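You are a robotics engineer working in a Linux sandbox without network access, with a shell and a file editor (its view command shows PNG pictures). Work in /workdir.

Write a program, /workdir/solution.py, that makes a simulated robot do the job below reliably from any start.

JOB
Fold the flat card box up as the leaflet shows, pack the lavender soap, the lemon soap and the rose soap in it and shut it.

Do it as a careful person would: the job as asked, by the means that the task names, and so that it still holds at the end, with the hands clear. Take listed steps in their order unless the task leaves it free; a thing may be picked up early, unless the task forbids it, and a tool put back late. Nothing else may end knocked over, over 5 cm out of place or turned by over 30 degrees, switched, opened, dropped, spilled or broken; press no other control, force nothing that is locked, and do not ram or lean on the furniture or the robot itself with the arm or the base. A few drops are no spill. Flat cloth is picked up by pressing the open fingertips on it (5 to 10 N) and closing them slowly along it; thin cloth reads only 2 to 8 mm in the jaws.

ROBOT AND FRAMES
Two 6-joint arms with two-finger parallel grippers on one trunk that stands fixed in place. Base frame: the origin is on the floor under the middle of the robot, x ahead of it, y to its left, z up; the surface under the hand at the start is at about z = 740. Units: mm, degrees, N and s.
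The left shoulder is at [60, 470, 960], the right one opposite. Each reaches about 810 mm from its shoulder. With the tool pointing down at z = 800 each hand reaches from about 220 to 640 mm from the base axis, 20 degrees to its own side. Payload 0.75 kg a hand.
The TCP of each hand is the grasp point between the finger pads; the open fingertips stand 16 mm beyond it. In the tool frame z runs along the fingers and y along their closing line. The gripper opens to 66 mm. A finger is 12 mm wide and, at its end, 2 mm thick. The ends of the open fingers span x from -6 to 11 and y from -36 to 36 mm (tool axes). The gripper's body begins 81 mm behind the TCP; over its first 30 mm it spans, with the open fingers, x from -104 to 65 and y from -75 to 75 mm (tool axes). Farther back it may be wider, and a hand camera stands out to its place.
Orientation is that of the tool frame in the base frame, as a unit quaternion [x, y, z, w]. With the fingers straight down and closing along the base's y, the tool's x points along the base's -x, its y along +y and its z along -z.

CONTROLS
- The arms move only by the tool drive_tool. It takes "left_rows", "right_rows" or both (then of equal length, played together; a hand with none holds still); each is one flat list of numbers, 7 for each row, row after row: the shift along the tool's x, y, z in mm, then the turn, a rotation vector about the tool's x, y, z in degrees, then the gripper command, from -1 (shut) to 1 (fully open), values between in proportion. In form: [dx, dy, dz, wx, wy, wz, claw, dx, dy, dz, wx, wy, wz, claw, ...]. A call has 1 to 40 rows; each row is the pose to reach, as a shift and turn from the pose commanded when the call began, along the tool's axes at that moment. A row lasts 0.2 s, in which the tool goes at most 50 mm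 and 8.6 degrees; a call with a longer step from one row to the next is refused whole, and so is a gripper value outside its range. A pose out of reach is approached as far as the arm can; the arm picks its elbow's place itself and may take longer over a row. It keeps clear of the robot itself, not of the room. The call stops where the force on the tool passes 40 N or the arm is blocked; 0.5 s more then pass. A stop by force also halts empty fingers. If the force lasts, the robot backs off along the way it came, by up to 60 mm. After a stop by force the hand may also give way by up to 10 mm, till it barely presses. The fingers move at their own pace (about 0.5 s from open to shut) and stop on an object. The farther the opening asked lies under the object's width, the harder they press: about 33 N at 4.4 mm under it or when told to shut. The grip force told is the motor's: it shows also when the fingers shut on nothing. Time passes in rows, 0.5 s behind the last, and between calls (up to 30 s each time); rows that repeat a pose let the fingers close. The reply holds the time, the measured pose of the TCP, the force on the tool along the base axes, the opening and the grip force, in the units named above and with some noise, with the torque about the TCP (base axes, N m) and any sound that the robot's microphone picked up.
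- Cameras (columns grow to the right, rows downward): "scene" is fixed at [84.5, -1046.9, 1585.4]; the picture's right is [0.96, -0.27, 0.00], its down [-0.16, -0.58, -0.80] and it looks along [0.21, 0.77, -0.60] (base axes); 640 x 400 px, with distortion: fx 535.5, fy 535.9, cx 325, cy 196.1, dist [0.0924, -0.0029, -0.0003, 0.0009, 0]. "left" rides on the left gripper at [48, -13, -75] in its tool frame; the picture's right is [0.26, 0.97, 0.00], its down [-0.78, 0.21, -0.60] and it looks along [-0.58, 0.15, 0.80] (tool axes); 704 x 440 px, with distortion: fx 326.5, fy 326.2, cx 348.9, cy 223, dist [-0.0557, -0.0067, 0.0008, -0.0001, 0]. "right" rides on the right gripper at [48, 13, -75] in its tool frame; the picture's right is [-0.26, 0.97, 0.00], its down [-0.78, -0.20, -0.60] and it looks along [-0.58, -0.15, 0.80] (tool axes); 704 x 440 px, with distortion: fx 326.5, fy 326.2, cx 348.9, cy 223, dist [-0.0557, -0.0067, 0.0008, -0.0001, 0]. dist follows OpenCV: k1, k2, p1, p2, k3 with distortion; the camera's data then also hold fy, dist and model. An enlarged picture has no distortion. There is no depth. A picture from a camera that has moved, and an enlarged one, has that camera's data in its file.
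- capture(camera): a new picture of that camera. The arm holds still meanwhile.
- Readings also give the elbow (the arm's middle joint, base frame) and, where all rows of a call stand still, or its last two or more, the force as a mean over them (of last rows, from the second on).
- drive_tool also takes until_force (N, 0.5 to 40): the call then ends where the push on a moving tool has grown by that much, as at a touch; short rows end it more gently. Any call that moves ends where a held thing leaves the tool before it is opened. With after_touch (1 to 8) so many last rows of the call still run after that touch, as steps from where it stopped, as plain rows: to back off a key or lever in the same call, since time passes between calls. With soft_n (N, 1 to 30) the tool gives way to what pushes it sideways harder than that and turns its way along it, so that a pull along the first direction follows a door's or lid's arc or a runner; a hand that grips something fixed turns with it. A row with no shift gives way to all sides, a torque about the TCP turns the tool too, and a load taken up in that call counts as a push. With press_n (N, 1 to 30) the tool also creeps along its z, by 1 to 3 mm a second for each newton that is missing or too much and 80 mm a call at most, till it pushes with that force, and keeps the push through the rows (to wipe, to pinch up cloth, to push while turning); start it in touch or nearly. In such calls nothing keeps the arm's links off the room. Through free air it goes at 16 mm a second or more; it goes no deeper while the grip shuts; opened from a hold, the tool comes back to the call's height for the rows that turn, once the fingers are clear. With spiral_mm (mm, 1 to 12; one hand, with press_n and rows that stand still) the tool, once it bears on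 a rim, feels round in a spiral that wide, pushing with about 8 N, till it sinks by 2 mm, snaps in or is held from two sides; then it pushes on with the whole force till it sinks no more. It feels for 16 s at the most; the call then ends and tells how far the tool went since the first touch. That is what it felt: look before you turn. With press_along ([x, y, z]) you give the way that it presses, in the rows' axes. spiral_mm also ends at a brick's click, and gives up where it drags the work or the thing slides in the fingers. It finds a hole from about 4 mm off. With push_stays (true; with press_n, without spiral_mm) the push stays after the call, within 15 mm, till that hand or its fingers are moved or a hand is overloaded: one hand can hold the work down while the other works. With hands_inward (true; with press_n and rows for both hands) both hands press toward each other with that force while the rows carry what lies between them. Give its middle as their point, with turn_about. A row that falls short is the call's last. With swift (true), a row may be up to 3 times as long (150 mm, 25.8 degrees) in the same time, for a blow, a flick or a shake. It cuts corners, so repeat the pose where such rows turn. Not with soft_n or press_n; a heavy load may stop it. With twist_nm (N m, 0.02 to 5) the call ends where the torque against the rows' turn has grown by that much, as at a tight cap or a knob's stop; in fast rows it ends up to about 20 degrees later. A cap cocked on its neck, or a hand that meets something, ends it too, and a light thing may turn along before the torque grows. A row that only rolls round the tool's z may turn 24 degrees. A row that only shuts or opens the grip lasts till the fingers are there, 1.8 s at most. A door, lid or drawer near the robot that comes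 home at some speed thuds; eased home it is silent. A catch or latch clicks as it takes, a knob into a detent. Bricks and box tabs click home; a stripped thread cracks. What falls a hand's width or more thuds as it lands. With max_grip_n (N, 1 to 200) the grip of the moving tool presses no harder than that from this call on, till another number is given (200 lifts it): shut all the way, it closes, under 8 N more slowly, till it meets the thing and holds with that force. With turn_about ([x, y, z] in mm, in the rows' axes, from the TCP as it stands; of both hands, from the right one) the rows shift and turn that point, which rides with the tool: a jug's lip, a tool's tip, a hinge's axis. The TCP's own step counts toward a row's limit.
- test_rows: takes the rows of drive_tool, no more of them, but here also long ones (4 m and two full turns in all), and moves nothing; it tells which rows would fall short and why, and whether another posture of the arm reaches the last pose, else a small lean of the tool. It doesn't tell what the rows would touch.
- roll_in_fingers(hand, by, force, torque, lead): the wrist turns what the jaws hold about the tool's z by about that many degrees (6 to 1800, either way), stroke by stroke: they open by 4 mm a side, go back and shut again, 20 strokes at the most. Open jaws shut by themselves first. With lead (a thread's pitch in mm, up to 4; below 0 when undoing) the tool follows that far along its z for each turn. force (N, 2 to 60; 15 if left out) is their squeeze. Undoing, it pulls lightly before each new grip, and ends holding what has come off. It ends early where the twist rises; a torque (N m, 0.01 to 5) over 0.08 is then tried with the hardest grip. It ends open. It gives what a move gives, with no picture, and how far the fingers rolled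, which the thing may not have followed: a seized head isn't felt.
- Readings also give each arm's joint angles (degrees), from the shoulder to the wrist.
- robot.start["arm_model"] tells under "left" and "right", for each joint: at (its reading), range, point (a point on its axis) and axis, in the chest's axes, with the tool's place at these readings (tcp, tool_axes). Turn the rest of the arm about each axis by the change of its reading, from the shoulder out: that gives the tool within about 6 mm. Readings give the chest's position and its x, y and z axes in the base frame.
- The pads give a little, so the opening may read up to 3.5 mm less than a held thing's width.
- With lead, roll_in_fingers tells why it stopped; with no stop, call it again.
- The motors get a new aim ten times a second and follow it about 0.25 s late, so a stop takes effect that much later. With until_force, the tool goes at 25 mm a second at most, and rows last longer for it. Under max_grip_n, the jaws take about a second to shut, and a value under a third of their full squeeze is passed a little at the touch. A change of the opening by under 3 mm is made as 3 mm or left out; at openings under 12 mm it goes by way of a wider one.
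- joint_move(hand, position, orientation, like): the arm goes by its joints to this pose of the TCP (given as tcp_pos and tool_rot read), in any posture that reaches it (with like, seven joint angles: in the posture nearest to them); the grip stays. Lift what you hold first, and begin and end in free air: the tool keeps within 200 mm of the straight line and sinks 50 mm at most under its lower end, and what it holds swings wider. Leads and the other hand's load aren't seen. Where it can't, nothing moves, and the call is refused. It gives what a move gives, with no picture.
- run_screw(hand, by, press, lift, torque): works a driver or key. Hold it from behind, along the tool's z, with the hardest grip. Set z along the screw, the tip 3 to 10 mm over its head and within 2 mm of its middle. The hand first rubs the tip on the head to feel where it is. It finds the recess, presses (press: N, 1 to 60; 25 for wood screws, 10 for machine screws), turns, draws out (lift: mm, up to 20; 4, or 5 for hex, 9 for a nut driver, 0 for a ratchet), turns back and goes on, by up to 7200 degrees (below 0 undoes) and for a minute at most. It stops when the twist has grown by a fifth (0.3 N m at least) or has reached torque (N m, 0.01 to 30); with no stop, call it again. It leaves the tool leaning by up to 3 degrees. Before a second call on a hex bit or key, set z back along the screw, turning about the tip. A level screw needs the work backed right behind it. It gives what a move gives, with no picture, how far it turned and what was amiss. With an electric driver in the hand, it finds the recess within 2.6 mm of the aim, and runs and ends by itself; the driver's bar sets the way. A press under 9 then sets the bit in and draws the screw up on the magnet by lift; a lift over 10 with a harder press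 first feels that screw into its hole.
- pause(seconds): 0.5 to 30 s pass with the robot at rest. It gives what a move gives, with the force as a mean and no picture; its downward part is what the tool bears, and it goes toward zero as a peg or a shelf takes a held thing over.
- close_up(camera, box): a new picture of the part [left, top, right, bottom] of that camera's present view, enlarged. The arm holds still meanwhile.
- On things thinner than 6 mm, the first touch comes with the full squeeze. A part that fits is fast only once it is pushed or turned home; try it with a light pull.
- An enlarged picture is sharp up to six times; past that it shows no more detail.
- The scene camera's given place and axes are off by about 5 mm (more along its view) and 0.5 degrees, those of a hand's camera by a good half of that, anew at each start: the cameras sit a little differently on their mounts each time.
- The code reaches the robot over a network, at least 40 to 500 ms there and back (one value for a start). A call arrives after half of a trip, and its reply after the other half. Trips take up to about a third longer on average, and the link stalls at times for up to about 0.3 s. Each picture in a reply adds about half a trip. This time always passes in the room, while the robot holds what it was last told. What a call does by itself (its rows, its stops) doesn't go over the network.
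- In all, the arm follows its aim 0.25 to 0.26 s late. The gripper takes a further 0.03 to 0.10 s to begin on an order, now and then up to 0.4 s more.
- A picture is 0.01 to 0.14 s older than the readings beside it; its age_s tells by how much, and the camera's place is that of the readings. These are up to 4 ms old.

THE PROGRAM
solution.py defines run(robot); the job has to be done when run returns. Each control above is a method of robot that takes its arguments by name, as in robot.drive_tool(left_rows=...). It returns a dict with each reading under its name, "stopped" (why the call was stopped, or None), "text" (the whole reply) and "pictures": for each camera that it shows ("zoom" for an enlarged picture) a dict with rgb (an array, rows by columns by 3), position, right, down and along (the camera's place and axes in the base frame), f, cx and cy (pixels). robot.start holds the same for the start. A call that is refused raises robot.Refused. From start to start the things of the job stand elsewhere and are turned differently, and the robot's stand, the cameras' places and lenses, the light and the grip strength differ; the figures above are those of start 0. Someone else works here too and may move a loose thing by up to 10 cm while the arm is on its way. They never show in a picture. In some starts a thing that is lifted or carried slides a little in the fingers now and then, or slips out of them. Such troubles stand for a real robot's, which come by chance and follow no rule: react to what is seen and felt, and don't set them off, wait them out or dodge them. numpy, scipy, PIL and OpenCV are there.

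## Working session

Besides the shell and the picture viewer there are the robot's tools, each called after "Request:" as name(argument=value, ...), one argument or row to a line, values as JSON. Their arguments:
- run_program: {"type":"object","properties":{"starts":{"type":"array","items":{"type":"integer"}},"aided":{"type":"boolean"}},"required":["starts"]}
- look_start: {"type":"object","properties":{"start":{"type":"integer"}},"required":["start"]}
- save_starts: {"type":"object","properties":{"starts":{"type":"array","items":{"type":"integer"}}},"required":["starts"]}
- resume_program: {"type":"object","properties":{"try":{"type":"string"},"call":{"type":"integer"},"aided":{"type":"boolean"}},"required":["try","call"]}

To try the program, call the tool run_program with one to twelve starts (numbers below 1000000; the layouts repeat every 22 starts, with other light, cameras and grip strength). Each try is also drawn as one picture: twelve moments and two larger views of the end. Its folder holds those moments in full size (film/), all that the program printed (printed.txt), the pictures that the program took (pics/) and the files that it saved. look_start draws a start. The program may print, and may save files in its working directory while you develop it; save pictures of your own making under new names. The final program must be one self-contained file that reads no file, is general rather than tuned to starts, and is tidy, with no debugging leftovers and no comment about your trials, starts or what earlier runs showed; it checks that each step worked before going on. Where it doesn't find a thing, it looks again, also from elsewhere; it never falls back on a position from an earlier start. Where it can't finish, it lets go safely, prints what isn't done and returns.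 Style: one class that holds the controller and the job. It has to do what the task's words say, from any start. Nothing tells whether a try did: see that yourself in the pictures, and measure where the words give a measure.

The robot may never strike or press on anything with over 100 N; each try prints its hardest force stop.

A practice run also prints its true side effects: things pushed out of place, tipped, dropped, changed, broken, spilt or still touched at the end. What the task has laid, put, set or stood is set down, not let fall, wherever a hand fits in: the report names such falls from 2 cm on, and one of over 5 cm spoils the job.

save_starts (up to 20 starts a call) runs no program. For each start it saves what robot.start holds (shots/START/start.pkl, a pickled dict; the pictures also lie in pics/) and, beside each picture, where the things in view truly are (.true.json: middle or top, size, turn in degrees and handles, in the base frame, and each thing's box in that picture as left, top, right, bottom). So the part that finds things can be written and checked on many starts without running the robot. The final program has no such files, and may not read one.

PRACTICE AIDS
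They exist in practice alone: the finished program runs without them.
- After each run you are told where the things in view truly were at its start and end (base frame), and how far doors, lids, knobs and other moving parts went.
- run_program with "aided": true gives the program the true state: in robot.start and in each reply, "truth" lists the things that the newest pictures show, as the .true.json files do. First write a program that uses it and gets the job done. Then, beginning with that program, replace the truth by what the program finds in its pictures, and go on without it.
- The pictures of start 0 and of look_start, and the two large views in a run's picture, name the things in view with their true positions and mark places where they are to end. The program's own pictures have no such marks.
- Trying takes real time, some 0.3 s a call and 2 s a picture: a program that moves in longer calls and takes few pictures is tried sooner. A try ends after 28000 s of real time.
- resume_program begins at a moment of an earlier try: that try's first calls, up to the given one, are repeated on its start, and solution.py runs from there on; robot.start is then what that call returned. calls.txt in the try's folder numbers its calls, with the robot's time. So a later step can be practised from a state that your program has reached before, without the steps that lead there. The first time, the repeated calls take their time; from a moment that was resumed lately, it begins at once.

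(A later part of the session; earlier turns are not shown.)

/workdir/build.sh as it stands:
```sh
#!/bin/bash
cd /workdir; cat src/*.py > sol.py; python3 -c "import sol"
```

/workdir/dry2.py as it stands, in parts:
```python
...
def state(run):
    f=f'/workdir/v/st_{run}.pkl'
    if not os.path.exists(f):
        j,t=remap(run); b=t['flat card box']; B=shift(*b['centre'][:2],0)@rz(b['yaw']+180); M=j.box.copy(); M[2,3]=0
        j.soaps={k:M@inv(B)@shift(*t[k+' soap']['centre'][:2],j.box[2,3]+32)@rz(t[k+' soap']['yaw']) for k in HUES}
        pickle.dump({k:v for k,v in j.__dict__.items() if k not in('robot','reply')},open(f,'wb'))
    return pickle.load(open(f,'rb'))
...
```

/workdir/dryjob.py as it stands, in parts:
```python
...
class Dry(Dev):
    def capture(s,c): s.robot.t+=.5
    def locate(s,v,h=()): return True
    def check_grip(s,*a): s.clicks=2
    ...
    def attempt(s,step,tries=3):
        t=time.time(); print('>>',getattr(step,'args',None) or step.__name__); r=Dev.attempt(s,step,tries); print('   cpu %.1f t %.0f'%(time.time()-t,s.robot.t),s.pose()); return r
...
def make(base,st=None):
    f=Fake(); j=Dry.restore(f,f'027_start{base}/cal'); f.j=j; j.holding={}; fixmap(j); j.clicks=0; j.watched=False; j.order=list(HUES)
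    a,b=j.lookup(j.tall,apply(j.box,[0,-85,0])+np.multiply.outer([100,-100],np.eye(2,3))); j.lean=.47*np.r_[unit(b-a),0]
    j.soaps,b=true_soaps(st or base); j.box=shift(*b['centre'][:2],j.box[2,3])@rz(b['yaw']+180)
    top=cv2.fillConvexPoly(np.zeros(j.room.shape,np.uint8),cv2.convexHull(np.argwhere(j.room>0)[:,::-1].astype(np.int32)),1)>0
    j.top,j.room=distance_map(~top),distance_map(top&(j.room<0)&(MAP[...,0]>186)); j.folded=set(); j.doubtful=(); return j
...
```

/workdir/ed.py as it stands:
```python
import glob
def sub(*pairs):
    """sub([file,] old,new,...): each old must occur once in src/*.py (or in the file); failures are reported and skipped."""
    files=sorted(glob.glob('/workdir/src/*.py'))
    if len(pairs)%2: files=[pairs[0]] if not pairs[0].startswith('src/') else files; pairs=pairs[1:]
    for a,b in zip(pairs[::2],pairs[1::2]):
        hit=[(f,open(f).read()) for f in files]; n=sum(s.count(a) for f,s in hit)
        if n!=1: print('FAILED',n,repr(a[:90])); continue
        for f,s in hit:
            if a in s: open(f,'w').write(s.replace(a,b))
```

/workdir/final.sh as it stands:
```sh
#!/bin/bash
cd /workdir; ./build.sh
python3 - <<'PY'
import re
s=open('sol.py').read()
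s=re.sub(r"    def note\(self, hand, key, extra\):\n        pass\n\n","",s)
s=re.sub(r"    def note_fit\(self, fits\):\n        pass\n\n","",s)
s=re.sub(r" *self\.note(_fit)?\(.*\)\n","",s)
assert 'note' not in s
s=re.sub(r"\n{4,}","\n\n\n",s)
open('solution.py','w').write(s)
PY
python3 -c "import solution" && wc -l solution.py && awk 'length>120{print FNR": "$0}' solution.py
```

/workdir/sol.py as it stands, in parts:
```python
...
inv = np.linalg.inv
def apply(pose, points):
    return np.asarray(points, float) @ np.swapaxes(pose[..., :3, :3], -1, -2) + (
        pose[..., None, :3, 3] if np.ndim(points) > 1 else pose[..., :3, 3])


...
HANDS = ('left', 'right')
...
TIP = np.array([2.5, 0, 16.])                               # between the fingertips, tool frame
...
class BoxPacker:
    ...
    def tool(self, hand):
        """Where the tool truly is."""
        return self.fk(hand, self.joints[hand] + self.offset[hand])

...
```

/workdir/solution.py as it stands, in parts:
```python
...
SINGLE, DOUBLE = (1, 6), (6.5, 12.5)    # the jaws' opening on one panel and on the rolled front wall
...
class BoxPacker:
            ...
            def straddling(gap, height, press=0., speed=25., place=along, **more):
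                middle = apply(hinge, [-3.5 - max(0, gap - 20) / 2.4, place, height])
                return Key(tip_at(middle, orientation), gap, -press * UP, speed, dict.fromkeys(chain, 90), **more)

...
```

```bash
cd /workdir && cat > drystop.py <<'E'
from dryjob import *
j=make(1); j.overloads=0; j.unsure=set()
f=j.robot; real=f.drive_tool; state={'armed':False,'done':False}
def drive(**k):
    r=real(**k)
    if state['armed'] and not state['done'] and 'left_rows' in k and 'right_rows' in k and j.angles['inner wall']==45:
        state['done']=True; h=next(iter(j.holding)); r['stopped']=f'stopped in row 11 ({h} hand): the force on the tool passed its limit at 40 N'
    if state['armed']: print('  call',[ (h,len(k[h+'_rows'])//7,np.round(apply(inv(j.box)@j.tool(h),TIP)),np.round(j.force[h]),j.gap[h]) for h in HANDS if h+'_rows' in k])
    return r
f.drive_tool=drive
steps=j.steps()
for name,step in steps[:9]:
    state['armed']=name.startswith('roll')
    print(name,j.attempt(step))
E
timeout 400 python3 drystop.py 2>&1 | tail -60 | cut -c1-220
```

```text
>> get_bearings
   cpu 0.0 t 0 [ 339.  -127.   742.5  -45. ]
find the blank True
>> ('side+',)
['side+'] plan 10.0 right hold [-58.   0.   3.] tilt 38 q [ 32.7  37.7  94.5   7.7  49.3 -17.5] [ 59.7  48.9  81.9  53.1  26.3 -97.6]
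Traceback (most recent call last):
  File "/workdir/drystop.py", line 14, in <module>
    print(name,j.attempt(step))
               ~~~~~~~~~^^^^^^
  File "/workdir/dryjob.py", line 29, in attempt
    t=time.time(); print('>>',getattr(step,'args',None) or step.__name__); r=Dev.attempt(s,step,tries); print('   cpu %.1f t %.0f'%(time.time()-t,s.robot.t),s.pose()); return r
                                                                             ~~~~~~~~~~~^^^^^^^^^^^^^^
  File "/workdir/sol.py", line 1822, in attempt
    step()
    ~~~~^^
  File "/workdir/sol.py", line 1703, in raise_side
    hand = self.fold(Step(self.wall_options(name, 156, 90, push, 5.5), [name, *ears], [name]))
  File "/workdir/sol.py", line 1690, in fold
    self.perform(plan)
    ~~~~~~~~~~~~^^^^^^
  File "/workdir/dryjob.py", line 26, in perform
    def perform(s,p): print(p.hinges,end=' '); descr(s,p); Dev.perform(s,p)
                                                           ~~~~~~~~~~~^^^^^
  File "/workdir/sol.py", line 1081, in perform
    self.look(plan.hand)
    ~~~~~~~~~^^^^^^^^^^^
  File "/workdir/sol.py", line 1150, in look
    most = max(most, self.locate(views[-1], hinges, max(most, 50)))
                     ~~~~~~~~~~~^^^^^^^^^^^^^^^^^^^^^^^^^^^^^^^^^^
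TypeError: Dry.locate() takes from 2 to 3 positional arguments but 4 were given
```

```bash
cd /workdir && sed -i 's/def locate(s,v,h=()): return True/def locate(s,v,h=(),least=0): return 200/; s/def capture(s,c): s.robot.t+=.5/def capture(s,c): s.robot.t+=.5; return View(None,None,np.eye(4),None,None,None)/' dryjob.py && timeout 500 python3 drystop.py 2>&1 | tail -60 | cut -c1-220
```

```text
turn in an ear True
>> turn_in_ear
['back ear+'] plan 10.0 right hold [-60. 165.   3.] tilt 0 q [35.2 31.  99.7 -0.  49.2 75.4] [ 51.9  49.7  69.7  -0.   60.2 -57. ]
   cpu 1.0 t 225 [ 385.  -120.   742.5  -21. ]
turn in an ear True
>> turn_in_ear
['back ear-'] plan 10.0 right hold [-30. 165.   3.] tilt 1 q [  57.1   21.2  119.8  -18.5   34.1 -106.2] [49.9 54.8 59.4 -0.4 65.3 82.5]
   cpu 0.8 t 263 [ 385.  -120.   742.5  -21. ]
turn in an ear True
>> turn_in_ear
carry left [ 355. -120.] -21.000000000000014
['front ear+'] plan 10.0 right hold [-60. 165.   3.] tilt 0 q [43.4 63.2 37.8  7.8 88.2 39.8] [ 54.   46.3  76.7   0.   57.  108.7]
   cpu 1.6 t 324 [ 355.  -120.   742.5  -21. ]
turn in an ear True
>> raise_front
['front wall'] plan 10.0 left hold [-60. -34.   3.] tilt 20 q [  51.9   41.2   87.4    6.9   48.5 -153.5] [ 46.2  30.1 113.7  34.9  35.5 158.2]
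   cpu 1.5 t 394 [ 355.  -120.   742.5  -21. ]
raise the front wall True
>> roll_front
['front wall'] plan 10.0 left hold [ 30. -30.   3.] tilt 15 q [  61.6   53.3   64.7  -17.5   47.9 -129.2] [ 40.5  30.7 110.6  19.2  27.7 140. ]
  call [('right', 11, array([-60., -34.,   3.]), array([0., 0., 0.]), np.float64(0.0))]
  call [('right', 7, array([-60., -34.,  28.]), array([0., 0., 0.]), 0)]
  call [('right', 2, array([ 30., -30.,  28.]), array([0., 0., 0.]), np.float64(0.0))]
  call [('right', 9, array([ 30., -30.,   6.]), array([  0.,   0., -22.]), np.float64(0.0))]
  call [('left', 5, array([ 16., 149., 196.]), array([0., 0., 0.]), 66.0)]
  call [('left', 11, array([ 30.,  47., 211.]), array([0., 0., 0.]), 46.0)]
  call [('left', 25, array([ -0., 243.,  54.]), array([-2., -5., -6.]), np.float64(46.0)), ('right', 25, array([ 30., -30.,   3.]), array([  1.,   3., -22.]), np.float64(0.0))]
  call [('left', 3, array([ -0., 103.,  67.]), array([ 0.,  0., -9.]), np.float64(46.0)), ('right', 3, array([ 30., -30.,   3.]), array([ -0.,  -0., -22.]), np.float64(0.0))]
  call [('left', 2, array([ 0., 99., 57.]), array([ 2.,  4., -9.]), np.float64(46.0)), ('right', 2, array([ 30., -30.,   3.]), array([ -1.,  -2., -22.]), np.float64(0.0))]
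  call [('left', 3, array([ -0., 100.,  47.]), array([-0., -0., -8.]), np.float64(42.0)), ('right', 3, array([ 30., -30.,   3.]), array([  0.,   0., -22.]), np.float64(0.0))]
  call [('left', 2, array([-0., 84., 40.]), array([ 0.,  1., -7.]), np.float64(40.0)), ('right', 2, array([ 30., -30.,   3.]), array([ -0.,  -1., -22.]), np.float64(0.0))]
  call [('left', 12, array([-0., 84., 26.]), array([0., 0., 0.]), np.float64(0.0)), ('right', 12, array([ 30., -30.,   3.]), array([  0.,   0., -17.]), np.float64(0.0))]
  ! 424.1 stopped in row 11 (right hand): the force on the tool passed its limit at 40 N {}
Trouble: stopped in row 11 (right hand): the force on the tool passed its limit at 40 N
  call [('right', 6, array([ 30., -30.,   3.]), array([  0.,   0., -13.]), np.float64(0.0))]
  call [('left', 9, array([ 0., 93.,  7.]), array([0., 0., 0.]), np.float64(30.0))]
  call [('right', 10, array([ 30., -30.,   3.]), array([0., 0., 0.]), np.float64(0.0))]
  call [('left', 29, array([-25.,  93.,  76.]), array([0., 0., 0.]), np.float64(30.0))]
  call [('right', 20, array([ 30., -30.,  28.]), array([0., 0., 0.]), np.float64(0.0))]
  call [('right', 11, array([  99., -305.,  302.]), array([0., 0., 0.]), 66.0)]
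['front wall'] plan 10.0 left hold [ -0. -60.   3.] tilt 7 q [ 58.7  61.5  47.5 -14.7  55.7  44.4] [ 44.4  28.7 112.8   8.6  33.3  15.4]
  call [('right', 11, array([  3., -65., 232.]), array([0., 0., 0.]), 0)]
  call [('right', 2, array([ -0., -60.,  28.]), array([0., 0., 0.]), np.float64(0.0))]
  call [('right', 8, array([  0., -60.,   6.]), array([  0.,   0., -19.]), np.float64(0.0))]
  call [('left', 15, array([-217.,  517.,  302.]), array([0., 0., 0.]), 66.0)]
  call [('left', 7, array([-83.,  73., 159.]), array([0., 0., 0.]), 40.0)]
  call [('left', 24, array([ 36., 155.,  77.]), array([-1., -3.,  0.]), np.float64(40.0)), ('right', 24, array([ -0., -60.,   3.]), array([  1.,   2., -19.]), np.float64(0.0))]
  call [('left', 13, array([40., 80., 29.]), array([0., 0., 0.]), np.float64(0.0)), ('right', 13, array([ -0., -60.,   3.]), array([  0.,   0., -14.]), np.float64(0.0))]
  call [('left', 1, array([40., 93.,  7.]), array([0., 0., 0.]), np.float64(0.0)), ('right', 1, array([ -0., -60.,   3.]), array([  0.,   0., -14.]), np.float64(0.0))]
  call [('left', 1, array([40., 93.,  6.]), array([0., 0., 0.]), np.float64(20.0)), ('right', 1, array([ -0., -60.,   3.]), array([  0.,   0., -14.]), np.float64(0.0))]
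  call [('left', 13, array([40., 93.,  7.]), array([0., 0., 0.]), np.float64(0.0)), ('right', 13, array([ -0., -60.,   3.]), array([  0.,   0., -14.]), np.float64(0.0))]
  call [('left', 1, array([-0., 93., 14.]), array([0., 0., 0.]), np.float64(0.0)), ('right', 1, array([ -0., -60.,   3.]), array([  0.,   0., -14.]), np.float64(0.0))]
  call [('left', 4, array([-0., 93., 14.]), array([ 0.,  0., -8.]), np.float64(0.0)), ('right', 4, array([ -0., -60.,   3.]), array([  0.,   0., -14.]), np.float64(0.0))]
  call [('left', 3, array([-0., 93., 13.]), array([  0.,   0., -14.]), np.float64(0.0)), ('right', 3, array([ -0., -60.,   3.]), array([  0.,   0., -14.]), np.float64(0.0))]
  call [('left', 2, array([ 0., 93., 13.]), array([  0.,   0., -18.]), np.float64(0.0)), ('right', 2, array([ -0., -60.,   3.]), array([  0.,   0., -14.]), np.float64(0.0))]
  call [('left', 8, array([-0., 93., 11.]), array([0., 0., 0.]), np.float64(0.0)), ('right', 8, array([ -0., -60.,   3.]), array([  0.,   0., -14.]), np.float64(0.0))]
  call [('left', 1, array([ 0., 93., 11.]), array([0., 0., 0.]), np.float64(20.0)), ('right', 1, array([ -0., -60.,   3.]), array([  0.,   0., -14.]), np.float64(0.0))]
  call [('left', 6, array([-0., 93., 11.]), array([0., 0., 0.]), np.float64(20.0)), ('right', 6, array([ -0., -60.,   3.]), array([  0.,   0., -14.]), np.float64(0.0))]
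   cpu 1.4 t 492 [ 355.  -120.   742.5  -21. ]
roll the inner wall over and click it home True
```

```bash
cd /workdir && python3 - <<'E'
from ed import sub
sub('''            keys += [straddling(38, 12, 7), straddling(38, 2, 9), straddling(36, 5), straddling(20, 5),
                     straddling(0, 5), straddling(0, 5, speed=0), straddling(0, 5, grip=DOUBLE), straddling(20, 5)]
''','''            keys += [straddling(38, 12, 7), straddling(38, 2, 9), *(straddling(gap, 5) for gap in (36, 28, 21, 15, 0)),
                     straddling(0, 5, speed=0), straddling(0, 5, grip=DOUBLE), straddling(20, 5)]
''')
E
./final.sh; cp solution.py sol_090.py; timeout 500 python3 drystop.py 2>&1 | tail -22 | cut -c1-200
```

```text
1842 solution.py
  call [('right', 20, array([ 30., -30.,  28.]), array([0., 0., 0.]), np.float64(0.0))]
  call [('right', 11, array([  99., -305.,  302.]), array([0., 0., 0.]), 66.0)]
['front wall'] plan 10.0 left hold [ -0. -60.   3.] tilt 7 q [ 58.7  61.5  47.5 -14.7  55.7  44.4] [ 44.4  28.7 112.8   8.6  33.3  15.4]
  call [('right', 11, array([  3., -65., 232.]), array([0., 0., 0.]), 0)]
  call [('right', 2, array([ -0., -60.,  28.]), array([0., 0., 0.]), np.float64(0.0))]
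  call [('right', 8, array([  0., -60.,   6.]), array([  0.,   0., -19.]), np.float64(0.0))]
  call [('left', 15, array([-217.,  517.,  302.]), array([0., 0., 0.]), 66.0)]
  call [('left', 7, array([-83.,  73., 159.]), array([0., 0., 0.]), 40.0)]
  call [('left', 24, array([ 36., 155.,  77.]), array([-1., -3.,  0.]), np.float64(40.0)), ('right', 24, array([ -0., -60.,   3.]), array([  1.,   2., -19.]), np.float64(0.0))]
  call [('left', 14, array([40., 80., 29.]), array([0., 0., 0.]), np.float64(0.0)), ('right', 14, array([ -0., -60.,   3.]), array([  0.,   0., -14.]), np.float64(0.0))]
  call [('left', 1, array([40., 93.,  7.]), array([0., 0., 0.]), np.float64(0.0)), ('right', 1, array([ -0., -60.,   3.]), array([  0.,   0., -14.]), np.float64(0.0))]
  call [('left', 1, array([40., 93.,  6.]), array([0., 0., 0.]), np.float64(20.0)), ('right', 1, array([ -0., -60.,   3.]), array([  0.,   0., -14.]), np.float64(0.0))]
  call [('left', 13, array([40., 93.,  7.]), array([0., 0., 0.]), np.float64(0.0)), ('right', 13, array([ -0., -60.,   3.]), array([  0.,   0., -14.]), np.float64(0.0))]
  call [('left', 1, array([-0., 93., 14.]), array([0., 0., 0.]), np.float64(0.0)), ('right', 1, array([ -0., -60.,   3.]), array([  0.,   0., -14.]), np.float64(0.0))]
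  call [('left', 4, array([-0., 93., 14.]), array([ 0.,  0., -8.]), np.float64(0.0)), ('right', 4, array([ -0., -60.,   3.]), array([  0.,   0., -14.]), np.float64(0.0))]
  call [('left', 3, array([-0., 93., 13.]), array([  0.,   0., -14.]), np.float64(0.0)), ('right', 3, array([ -0., -60.,   3.]), array([  0.,   0., -14.]), np.float64(0.0))]
  call [('left', 2, array([ 0., 93., 13.]), array([  0.,   0., -18.]), np.float64(0.0)), ('right', 2, array([ -0., -60.,   3.]), array([  0.,   0., -14.]), np.float64(0.0))]
  call [('left', 8, array([-0., 93., 11.]), array([0., 0., 0.]), np.float64(0.0)), ('right', 8, array([ -0., -60.,   3.]), array([  0.,   0., -14.]), np.float64(0.0))]
  call [('left', 1, array([ 0., 93., 11.]), array([0., 0., 0.]), np.float64(20.0)), ('right', 1, array([ -0., -60.,   3.]), array([  0.,   0., -14.]), np.float64(0.0))]
  call [('left', 6, array([-0., 93., 11.]), array([0., 0., 0.]), np.float64(20.0)), ('right', 6, array([ -0., -60.,   3.]), array([  0.,   0., -14.]), np.float64(0.0))]
   cpu 1.6 t 492 [ 355.  -120.   742.5  -21. ]
roll the inner wall over and click it home True
```

Request:
run_program(
  starts=[231,203,238,240,241,243,244,246,248,254,262,263],
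)

```text
start 231: the program ran to its end; ended at 1041 s after 355 calls; force stops 0; side effects: none; picture: runs/090_start231/film.png
truly, at the start (base frame, mm): flat card box middle [269.0, -198.0, 741.0], turned 135.0 degrees; lavender soap middle [443.0, 120.0, 761.0], turned -128.0 degrees; lemon soap middle [504.0, 68.0, 761.0], turned -133.0 degrees; rose soap middle [564.0, 16.0, 761.0], turned -127.0 degrees; flat card box left side middle [350.0, -280.0, 741.0], turned to 0.0 degrees (shut 90.0, open 0.0); flat card box left front ear middle [437.0, -193.0, 741.0], turned to -0.0 degrees (shut 90.0, open 0.0); flat card box front wall middle [354.0, -113.0, 741.0], turned to -0.0 degrees (shut 90.0, open 0.0); flat card box wall top middle [373.0, -93.0, 741.0], turned to -0.0 degrees (shut 90.0, open 0.0); flat card box inner wall middle [392.0, -74.0, 741.0], turned to 0.0 degrees (shut 90.0, open 0.0); flat card box left back ear middle [265.0, -365.0, 741.0], turned to 0.0 degrees (shut 90.0, open 0.0); flat card box back wall middle [183.0, -284.0, 741.0], turned to -0.0 degrees (shut 90.0, open 0.0); flat card box right front ear middle [273.0, -30.0, 741.0], turned to -0.0 degrees (shut 90.0, open 0.0); flat card box right side middle [187.0, -116.0, 741.0], turned to 0.0 degrees (shut 90.0, open 0.0); soap board middle [504.0, 68.0, 745.0], turned -131.0 degrees; card box leaflet middle [589.0, -416.0, 873.0], turned -126.0 degrees; flat card box left lid wing middle [174.0, -442.0, 741.0], turned to 0.0 degrees (shut 90.0, open 0.0)
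truly, at the end (base frame, mm): flat card box middle [343.0, -61.0, 741.0], turned -168.0 degrees; lavender soap middle [314.0, -116.0, 754.0], turned -78.0 degrees; flat card box inside top [343.0, -62.0, 743.0], turned -168.0 degrees; lemon soap middle [386.0, -102.0, 754.0], turned -79.0 degrees; rose soap middle [331.0, -23.0, 754.0], turned -168.0 degrees; card box leaflet middle [589.0, -416.0, 873.0], turned -126.0 degrees; flat card box right back ear middle [299.0, -166.0, 765.0], turned to 89.4 degrees (shut 90.0, open 0.0); flat card box back wall middle [363.0, -156.0, 766.0], turned to 87.4 degrees (shut 90.0, open 0.0); flat card box left back ear middle [425.0, -139.0, 765.0], turned to 89.5 degrees (shut 90.0, open 0.0)
truly, parts that move: flat card box left side turns from 90 (shut) to 0 (open) degrees: 0 at the start, 0 to 156 on the way, 91 at the end; flat card box left front ear turns from 90 (shut) to 0 (open) degrees: -0 at the start, -62.8 to 151.6 on the way, 89.6 at the end; flat card box front wall turns from 90 (shut) to 0 (open) degrees: -0 at the start, -5 to 90.6 on the way, 89.5 at the end; flat card box wall top turns from 90 (shut) to 0 (open) degrees: -0 at the start, -0.8 to 98.5 on the way, 82 at the end; flat card box inner wall turns from 90 (shut) to 0 (open) degrees: 0 at the start, 0 to 109.8 on the way, 97.1 at the end; flat card box left back ear turns from 90 (shut) to 0 (open) degrees: 0 at the start, -62.8 to 154 on the way, 89.5 at the end; flat card box back wall turns from 90 (shut) to 0 (open) degrees: -0 at the start, -1 to 90.5 on the way, 87.4 at the end; flat card box right front ear turns from 90 (shut) to 0 (open) degrees: -0 at the start, -58.4 to 145.3 on the way, 89.6 at the end
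The box is folded, packed and shut.

start 203: the program ran to its end; ended at 1079 s after 326 calls; force stops 0; side effects: none; picture: runs/090_start203/film.png
truly, at the start (base frame, mm): flat card box middle [330.0, 0.0, 741.0], turned -180.0 degrees; lavender soap middle [249.0, 334.0, 761.0], turned -95.0 degrees; flat card box inside top [330.0, -2.0, 743.0], turned -180.0 degrees; lemon soap middle [329.0, 324.0, 761.0], turned -100.0 degrees; rose soap middle [408.0, 313.0, 761.0], turned -94.0 degrees; flat card box right side middle [214.0, 0.0, 741.0], turned to 0.0 degrees (shut 90.0, open 0.0); flat card box back wall middle [330.0, -121.0, 741.0], turned to -0.0 degrees (shut 90.0, open 0.0); flat card box right back ear middle [215.0, -121.0, 741.0], turned to 0.0 degrees (shut 90.0, open 0.0); flat card box front wall middle [330.0, 120.0, 741.0], turned to -0.0 degrees (shut 90.0, open 0.0); soap board middle [329.0, 324.0, 745.0], turned -98.0 degrees; flat card box right front ear middle [214.0, 122.0, 741.0], turned to -0.0 degrees (shut 90.0, open 0.0); flat card box left side middle [446.0, 0.0, 741.0], turned to 0.0 degrees (shut 90.0, open 0.0); flat card box wall top middle [330.0, 148.0, 741.0], turned to -0.0 degrees (shut 90.0, open 0.0); flat card box inner wall middle [330.0, 175.0, 741.0], turned to 0.0 degrees (shut 90.0, open 0.0); flat card box left back ear middle [445.0, -121.0, 741.0], turned to 0.0 degrees (shut 90.0, open 0.0); flat card box left front ear middle [446.0, 122.0, 741.0], turned to -0.0 degrees (shut 90.0, open 0.0)
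truly, at the end (base frame, mm): flat card box middle [362.0, -18.0, 741.0], turned -179.0 degrees; lavender soap middle [326.0, -63.0, 754.0], turned -88.0 degrees; flat card box inside top [362.0, -19.0, 743.0], turned -179.0 degrees; lemon soap middle [395.0, -60.0, 754.0], turned -89.0 degrees; rose soap middle [356.0, 20.0, 754.0], turned -178.0 degrees; soap board middle [329.0, 324.0, 745.0], turned -98.0 degrees; flat card box back wall middle [364.0, -115.0, 766.0], turned to 87.5 degrees (shut 90.0, open 0.0); flat card box right back ear middle [299.0, -112.0, 765.0], turned to 89.4 degrees (shut 90.0, open 0.0)
truly, parts that move: flat card box right side turns from 90 (shut) to 0 (open) degrees: 0 at the start, 0 to 156.5 on the way, 89.9 at the end; flat card box back wall turns from 90 (shut) to 0 (open) degrees: -0 at the start, -0.6 to 90.5 on the way, 87.5 at the end; flat card box right back ear turns from 90 (shut) to 0 (open) degrees: 0 at the start, -59.9 to 153 on the way, 89.4 at the end; flat card box front wall turns from 90 (shut) to 0 (open) degrees: -0 at the start, -0.8 to 90.9 on the way, 89.5 at the end; flat card box right front ear turns from 90 (shut) to 0 (open) degrees: -0 at the start, -64.9 to 146.1 on the way, 89.6 at the end; flat card box left side turns from 90 (shut) to 0 (open) degrees: 0 at the start, 0 to 142.9 on the way, 89.3 at the end; flat card box wall top turns from 90 (shut) to 0 (open) degrees: -0 at the start, -0.6 to 98.6 on the way, 82 at the end; flat card box inner wall turns from 90 (shut) to 0 (open) degrees: 0 at the start, 0 to 110.1 on the way, 97.1 at the end
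The box is folded, packed and shut.

start 238: the program ran to its end; ended at 1121 s after 351 calls; force stops 0; side effects: none; picture: runs/090_start238/film.png
truly, at the start (base frame, mm): flat card box middle [339.0, -127.0, 741.0], turned 135.0 degrees; lavender soap middle [510.0, 181.0, 761.0], turned -140.0 degrees; flat card box inside top [338.0, -129.0, 743.0], turned 135.0 degrees; lemon soap middle [558.0, 117.0, 761.0], turned -145.0 degrees; rose soap middle [605.0, 53.0, 761.0], turned -139.0 degrees; flat card box back wall middle [254.0, -213.0, 741.0], turned to -0.0 degrees (shut 90.0, open 0.0); flat card box left side middle [421.0, -209.0, 741.0], turned to 0.0 degrees (shut 90.0, open 0.0); flat card box right side middle [257.0, -46.0, 741.0], turned to 0.0 degrees (shut 90.0, open 0.0); flat card box left back ear middle [336.0, -294.0, 741.0], turned to 0.0 degrees (shut 90.0, open 0.0); flat card box right back ear middle [173.0, -131.0, 741.0], turned to 0.0 degrees (shut 90.0, open 0.0); flat card box front wall middle [425.0, -42.0, 741.0], turned to -0.0 degrees (shut 90.0, open 0.0); flat card box wall top middle [444.0, -23.0, 741.0], turned to -0.0 degrees (shut 90.0, open 0.0); flat card box left front ear middle [507.0, -123.0, 741.0], turned to -0.0 degrees (shut 90.0, open 0.0); flat card box right front ear middle [344.0, 41.0, 741.0], turned to -0.0 degrees (shut 90.0, open 0.0); flat card box lid middle [172.0, -295.0, 741.0], turned to 0.0 degrees (shut 90.0, open 0.0); flat card box inner wall middle [463.0, -4.0, 741.0], turned to 0.0 degrees (shut 90.0, open 0.0)
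truly, at the end (base frame, mm): flat card box middle [365.0, -61.0, 741.0], turned -178.0 degrees; lavender soap middle [328.0, -107.0, 754.0], turned -87.0 degrees; flat card box inside top [365.0, -63.0, 743.0], turned -178.0 degrees; lemon soap middle [400.0, -105.0, 754.0], turned -86.0 degrees; rose soap middle [360.0, -24.0, 754.0], turned -178.0 degrees; card box leaflet middle [590.0, -489.0, 873.0], turned -123.0 degrees; flat card box back wall middle [369.0, -159.0, 766.0], turned to 87.4 degrees (shut 90.0, open 0.0); flat card box right back ear middle [304.0, -157.0, 765.0], turned to 89.4 degrees (shut 90.0, open 0.0); flat card box left back ear middle [433.0, -152.0, 765.0], turned to 89.5 degrees (shut 90.0, open 0.0)
truly, parts that move: flat card box back wall turns from 90 (shut) to 0 (open) degrees: -0 at the start, -0.7 to 90.5 on the way, 87.4 at the end; flat card box left side turns from 90 (shut) to 0 (open) degrees: 0 at the start, 0 to 158.7 on the way, 91.1 at the end; flat card box right side turns from 90 (shut) to 0 (open) degrees: 0 at the start, 0 to 157.1 on the way, 90.3 at the end; flat card box left back ear turns from 90 (shut) to 0 (open) degrees: 0 at the start, -71.7 to 152.3 on the way, 89.5 at the end; flat card box right back ear turns from 90 (shut) to 0 (open) degrees: 0 at the start, -66.4 to 148.3 on the way, 89.4 at the end; flat card box front wall turns from 90 (shut) to 0 (open) degrees: -0 at the start, -0.8 to 90.7 on the way, 89.5 at the end; flat card box wall top turns from 90 (shut) to 0 (open) degrees: -0 at the start, -0.7 to 98.8 on the way, 82.3 at the end; flat card box left front ear turns from 90 (shut) to 0 (open) degrees: -0 at the start, -71.8 to 153.1 on the way, 89.6 at the end
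The box is folded, packed and shut.

start 240: the program ran to its end; ended at 946 s after 351 calls; force stops 0; side effects: none; picture: runs/090_start240/film.png
truly, at the start (base frame, mm): flat card box middle [339.0, -127.0, 741.0], turned 135.0 degrees; lavender soap middle [489.0, 161.0, 761.0], turned -133.0 degrees; flat card box inside top [338.0, -129.0, 743.0], turned 135.0 degrees; lemon soap middle [545.0, 104.0, 761.0], turned -138.0 degrees; rose soap middle [600.0, 46.0, 761.0], turned -132.0 degrees; flat card box right front ear middle [344.0, 41.0, 741.0], turned to -0.0 degrees (shut 90.0, open 0.0); flat card box left side middle [421.0, -209.0, 741.0], turned to 0.0 degrees (shut 90.0, open 0.0); flat card box left back ear middle [336.0, -294.0, 741.0], turned to 0.0 degrees (shut 90.0, open 0.0); flat card box back wall middle [254.0, -213.0, 741.0], turned to -0.0 degrees (shut 90.0, open 0.0); flat card box right side middle [257.0, -46.0, 741.0], turned to 0.0 degrees (shut 90.0, open 0.0); flat card box wall top middle [444.0, -23.0, 741.0], turned to -0.0 degrees (shut 90.0, open 0.0); flat card box inner wall middle [463.0, -4.0, 741.0], turned to 0.0 degrees (shut 90.0, open 0.0); flat card box front wall middle [425.0, -42.0, 741.0], turned to -0.0 degrees (shut 90.0, open 0.0); flat card box left front ear middle [508.0, -122.0, 741.0], turned to -0.0 degrees (shut 90.0, open 0.0); soap board middle [545.0, 104.0, 745.0], turned -136.0 degrees; flat card box left lid wing middle [245.0, -372.0, 741.0], turned to 0.0 degrees (shut 90.0, open 0.0)
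truly, at the end (base frame, mm): flat card box middle [363.0, -54.0, 741.0], turned -178.0 degrees; lavender soap middle [325.0, -97.0, 754.0], turned -87.0 degrees; flat card box inside top [363.0, -56.0, 743.0], turned -178.0 degrees; lemon soap middle [398.0, -96.0, 754.0], turned -89.0 degrees; rose soap middle [363.0, -16.0, 754.0], turned -178.0 degrees; card box leaflet middle [601.0, -432.0, 873.0], turned -115.0 degrees; flat card box back wall middle [367.0, -152.0, 766.0], turned to 87.4 degrees (shut 90.0, open 0.0); flat card box right back ear middle [303.0, -150.0, 765.0], turned to 89.5 degrees (shut 90.0, open 0.0); flat card box left back ear middle [431.0, -145.0, 765.0], turned to 89.4 degrees (shut 90.0, open 0.0)
truly, parts that move: flat card box right front ear turns from 90 (shut) to 0 (open) degrees: -0 at the start, -65.7 to 152.6 on the way, 89.6 at the end; flat card box left side turns from 90 (shut) to 0 (open) degrees: 0 at the start, 0 to 155.6 on the way, 90 at the end; flat card box left back ear turns from 90 (shut) to 0 (open) degrees: 0 at the start, -61.3 to 152.7 on the way, 89.4 at the end; flat card box back wall turns from 90 (shut) to 0 (open) degrees: -0 at the start, -0.8 to 90.5 on the way, 87.4 at the end; flat card box right side turns from 90 (shut) to 0 (open) degrees: 0 at the start, 0 to 158.1 on the way, 91.2 at the end; flat card box wall top turns from 90 (shut) to 0 (open) degrees: -0 at the start, -0.5 to 98.3 on the way, 81 at the end; flat card box inner wall turns from 90 (shut) to 0 (open) degrees: 0 at the start, 0 to 109.7 on the way, 98 at the end; flat card box front wall turns from 90 (shut) to 0 (open) degrees: -0 at the start, -2.8 to 90.6 on the way, 89.5 at the end
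The box is folded, packed and shut.

start 241: the program ran to its end; ended at 974 s after 338 calls; force stops 0; side effects: none; picture: runs/090_start241/film.png
truly, at the start (base frame, mm): flat card box middle [317.0, -5.0, 741.0], turned -179.0 degrees; lavender soap middle [246.0, 315.0, 761.0], turned -86.0 degrees; flat card box inside top [317.0, -7.0, 743.0], turned -179.0 degrees; lemon soap middle [326.0, 317.0, 761.0], turned -91.0 degrees; rose soap middle [406.0, 318.0, 761.0], turned -85.0 degrees; flat card box right side middle [202.0, -6.0, 741.0], turned to 0.0 degrees (shut 90.0, open 0.0); flat card box front wall middle [316.0, 116.0, 741.0], turned to -0.0 degrees (shut 90.0, open 0.0); flat card box wall top middle [316.0, 143.0, 741.0], turned to -0.0 degrees (shut 90.0, open 0.0); flat card box right front ear middle [200.0, 116.0, 741.0], turned to -0.0 degrees (shut 90.0, open 0.0); flat card box inner wall middle [315.0, 170.0, 741.0], turned to 0.0 degrees (shut 90.0, open 0.0); flat card box left side middle [433.0, -4.0, 741.0], turned to 0.0 degrees (shut 90.0, open 0.0); flat card box back wall middle [319.0, -126.0, 741.0], turned to -0.0 degrees (shut 90.0, open 0.0); flat card box right back ear middle [203.0, -127.0, 741.0], turned to 0.0 degrees (shut 90.0, open 0.0); flat card box left front ear middle [432.0, 119.0, 741.0], turned to -0.0 degrees (shut 90.0, open 0.0); soap board middle [326.0, 317.0, 745.0], turned -89.0 degrees; flat card box left back ear middle [434.0, -124.0, 741.0], turned to 0.0 degrees (shut 90.0, open 0.0)
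truly, at the end (base frame, mm): flat card box middle [362.0, -24.0, 741.0], turned -178.0 degrees; lavender soap middle [327.0, -66.0, 754.0], turned -88.0 degrees; flat card box inside top [362.0, -26.0, 743.0], turned -178.0 degrees; lemon soap middle [394.0, -70.0, 754.0], turned -88.0 degrees; rose soap middle [355.0, 14.0, 754.0], turned 3.0 degrees; soap board middle [326.0, 317.0, 745.0], turned -89.0 degrees; flat card box back wall middle [365.0, -122.0, 766.0], turned to 87.4 degrees (shut 90.0, open 0.0); flat card box right back ear middle [300.0, -120.0, 766.0], turned to 89.4 degrees (shut 90.0, open 0.0); flat card box left back ear middle [429.0, -116.0, 766.0], turned to 89.4 degrees (shut 90.0, open 0.0)
truly, parts that move: flat card box right side turns from 90 (shut) to 0 (open) degrees: 0 at the start, 0 to 156.6 on the way, 89.8 at the end; flat card box front wall turns from 90 (shut) to 0 (open) degrees: -0 at the start, -0.6 to 90.6 on the way, 89.5 at the end; flat card box wall top turns from 90 (shut) to 0 (open) degrees: -0 at the start, -0.3 to 97.6 on the way, 81.2 at the end; flat card box right front ear turns from 90 (shut) to 0 (open) degrees: -0 at the start, -64.9 to 145.9 on the way, 89.6 at the end; flat card box inner wall turns from 90 (shut) to 0 (open) degrees: 0 at the start, 0 to 109.6 on the way, 97.8 at the end; flat card box left side turns from 90 (shut) to 0 (open) degrees: 0 at the start, 0 to 151.4 on the way, 89.4 at the end; flat card box back wall turns from 90 (shut) to 0 (open) degrees: -0 at the start, -0.6 to 90.5 on the way, 87.4 at the end; flat card box right back ear turns from 90 (shut) to 0 (open) degrees: 0 at the start, -58.7 to 153 on the way, 89.4 at the end
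The box is folded, packed and shut.

start 243: the program ran to its end; ended at 1162 s after 361 calls; force stops 0; side effects: none; picture: runs/090_start243/film.png
truly, at the start (base frame, mm): flat card box middle [339.0, -127.0, 741.0], turned 135.0 degrees; lavender soap middle [496.0, 158.0, 761.0], turned -131.0 degrees; flat card box inside top [338.0, -129.0, 743.0], turned 135.0 degrees; lemon soap middle [553.0, 102.0, 761.0], turned -136.0 degrees; rose soap middle [610.0, 46.0, 761.0], turned -130.0 degrees; flat card box back wall middle [254.0, -213.0, 741.0], turned to -0.0 degrees (shut 90.0, open 0.0); flat card box right side middle [257.0, -46.0, 741.0], turned to 0.0 degrees (shut 90.0, open 0.0); flat card box right front ear middle [344.0, 41.0, 741.0], turned to -0.0 degrees (shut 90.0, open 0.0); flat card box left side middle [421.0, -209.0, 741.0], turned to 0.0 degrees (shut 90.0, open 0.0); flat card box front wall middle [425.0, -42.0, 741.0], turned to -0.0 degrees (shut 90.0, open 0.0); flat card box right back ear middle [173.0, -131.0, 741.0], turned to 0.0 degrees (shut 90.0, open 0.0); flat card box left back ear middle [336.0, -294.0, 741.0], turned to 0.0 degrees (shut 90.0, open 0.0); flat card box wall top middle [444.0, -23.0, 741.0], turned to -0.0 degrees (shut 90.0, open 0.0); flat card box left front ear middle [507.0, -123.0, 741.0], turned to -0.0 degrees (shut 90.0, open 0.0); flat card box inner wall middle [463.0, -4.0, 741.0], turned to 0.0 degrees (shut 90.0, open 0.0); flat card box lid middle [172.0, -295.0, 741.0], turned to 0.0 degrees (shut 90.0, open 0.0)
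truly, at the end (base frame, mm): flat card box middle [376.0, -43.0, 741.0], turned -180.0 degrees; lavender soap middle [337.0, -84.0, 754.0], turned -89.0 degrees; flat card box inside top [376.0, -44.0, 743.0], turned -180.0 degrees; lemon soap middle [408.0, -84.0, 754.0], turned -90.0 degrees; rose soap middle [374.0, -5.0, 754.0], turned 179.0 degrees; card box leaflet middle [556.0, -477.0, 873.0], turned -126.0 degrees; flat card box back wall middle [377.0, -140.0, 766.0], turned to 87.4 degrees (shut 90.0, open 0.0); flat card box right back ear middle [313.0, -136.0, 765.0], turned to 89.5 degrees (shut 90.0, open 0.0); flat card box left back ear middle [441.0, -136.0, 765.0], turned to 89.5 degrees (shut 90.0, open 0.0)
truly, parts that move: flat card box back wall turns from 90 (shut) to 0 (open) degrees: -0 at the start, -0.5 to 90.5 on the way, 87.4 at the end; flat card box right side turns from 90 (shut) to 0 (open) degrees: 0 at the start, 0 to 156.7 on the way, 91.1 at the end; flat card box right front ear turns from 90 (shut) to 0 (open) degrees: -0 at the start, -65.1 to 152.4 on the way, 89.6 at the end; flat card box left side turns from 90 (shut) to 0 (open) degrees: 0 at the start, 0 to 158 on the way, 91.2 at the end; flat card box front wall turns from 90 (shut) to 0 (open) degrees: -0 at the start, -1.8 to 90.6 on the way, 89.5 at the end; flat card box right back ear turns from 90 (shut) to 0 (open) degrees: 0 at the start, -65 to 154 on the way, 89.5 at the end; flat card box left back ear turns from 90 (shut) to 0 (open) degrees: 0 at the start, -69.2 to 152.9 on the way, 89.5 at the end; flat card box wall top turns from 90 (shut) to 0 (open) degrees: -0 at the start, -0.7 to 98.8 on the way, 81.3 at the end
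The box is folded, packed and shut.

start 244: the program ran to its end; ended at 1017 s after 351 calls; force stops 0; side effects: none; picture: runs/090_start244/film.png
truly, at the start (base frame, mm): flat card box middle [339.0, -127.0, 741.0], turned 135.0 degrees; lavender soap middle [513.0, 192.0, 761.0], turned -134.0 degrees; flat card box inside top [338.0, -129.0, 743.0], turned 135.0 degrees; lemon soap middle [568.0, 134.0, 761.0], turned -139.0 degrees; rose soap middle [623.0, 76.0, 761.0], turned -133.0 degrees; flat card box left side middle [421.0, -209.0, 741.0], turned to 0.0 degrees (shut 90.0, open 0.0); flat card box left back ear middle [336.0, -294.0, 741.0], turned to 0.0 degrees (shut 90.0, open 0.0); flat card box left front ear middle [507.0, -123.0, 741.0], turned to -0.0 degrees (shut 90.0, open 0.0); flat card box back wall middle [254.0, -213.0, 741.0], turned to -0.0 degrees (shut 90.0, open 0.0); flat card box front wall middle [425.0, -42.0, 741.0], turned to -0.0 degrees (shut 90.0, open 0.0); flat card box right front ear middle [344.0, 41.0, 741.0], turned to -0.0 degrees (shut 90.0, open 0.0); flat card box wall top middle [444.0, -23.0, 741.0], turned to -0.0 degrees (shut 90.0, open 0.0); flat card box inner wall middle [463.0, -4.0, 741.0], turned to 0.0 degrees (shut 90.0, open 0.0); flat card box left lid wing middle [245.0, -372.0, 741.0], turned to 0.0 degrees (shut 90.0, open 0.0); flat card box right side middle [257.0, -46.0, 741.0], turned to 0.0 degrees (shut 90.0, open 0.0); flat card box lid middle [172.0, -295.0, 741.0], turned to 0.0 degrees (shut 90.0, open 0.0)
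truly, at the end (base frame, mm): flat card box middle [370.0, -41.0, 741.0], turned -167.0 degrees; lavender soap middle [341.0, -92.0, 754.0], turned -77.0 degrees; flat card box inside top [370.0, -42.0, 743.0], turned -167.0 degrees; lemon soap middle [412.0, -75.0, 754.0], turned 103.0 degrees; rose soap middle [358.0, -3.0, 754.0], turned -168.0 degrees; card box leaflet middle [689.0, -433.0, 873.0], turned -134.0 degrees; flat card box right back ear middle [327.0, -146.0, 765.0], turned to 89.5 degrees (shut 90.0, open 0.0); flat card box back wall middle [391.0, -136.0, 766.0], turned to 87.4 degrees (shut 90.0, open 0.0)
truly, parts that move: flat card box left side turns from 90 (shut) to 0 (open) degrees: 0 at the start, 0 to 155.5 on the way, 90.1 at the end; flat card box left back ear turns from 90 (shut) to 0 (open) degrees: 0 at the start, -61.1 to 152.9 on the way, 89.4 at the end; flat card box left front ear turns from 90 (shut) to 0 (open) degrees: -0 at the start, -61.1 to 147.9 on the way, 89.6 at the end; flat card box back wall turns from 90 (shut) to 0 (open) degrees: -0 at the start, -0.4 to 90.5 on the way, 87.4 at the end; flat card box front wall turns from 90 (shut) to 0 (open) degrees: -0 at the start, -1.5 to 90.6 on the way, 89.5 at the end; flat card box right front ear turns from 90 (shut) to 0 (open) degrees: -0 at the start, -62.8 to 153.2 on the way, 89.6 at the end; flat card box wall top turns from 90 (shut) to 0 (open) degrees: -0 at the start, -0.9 to 97.9 on the way, 82.2 at the end; flat card box inner wall turns from 90 (shut) to 0 (open) degrees: 0 at the start, 0 to 109.8 on the way, 96.9 at the end
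The box is folded, packed and shut.

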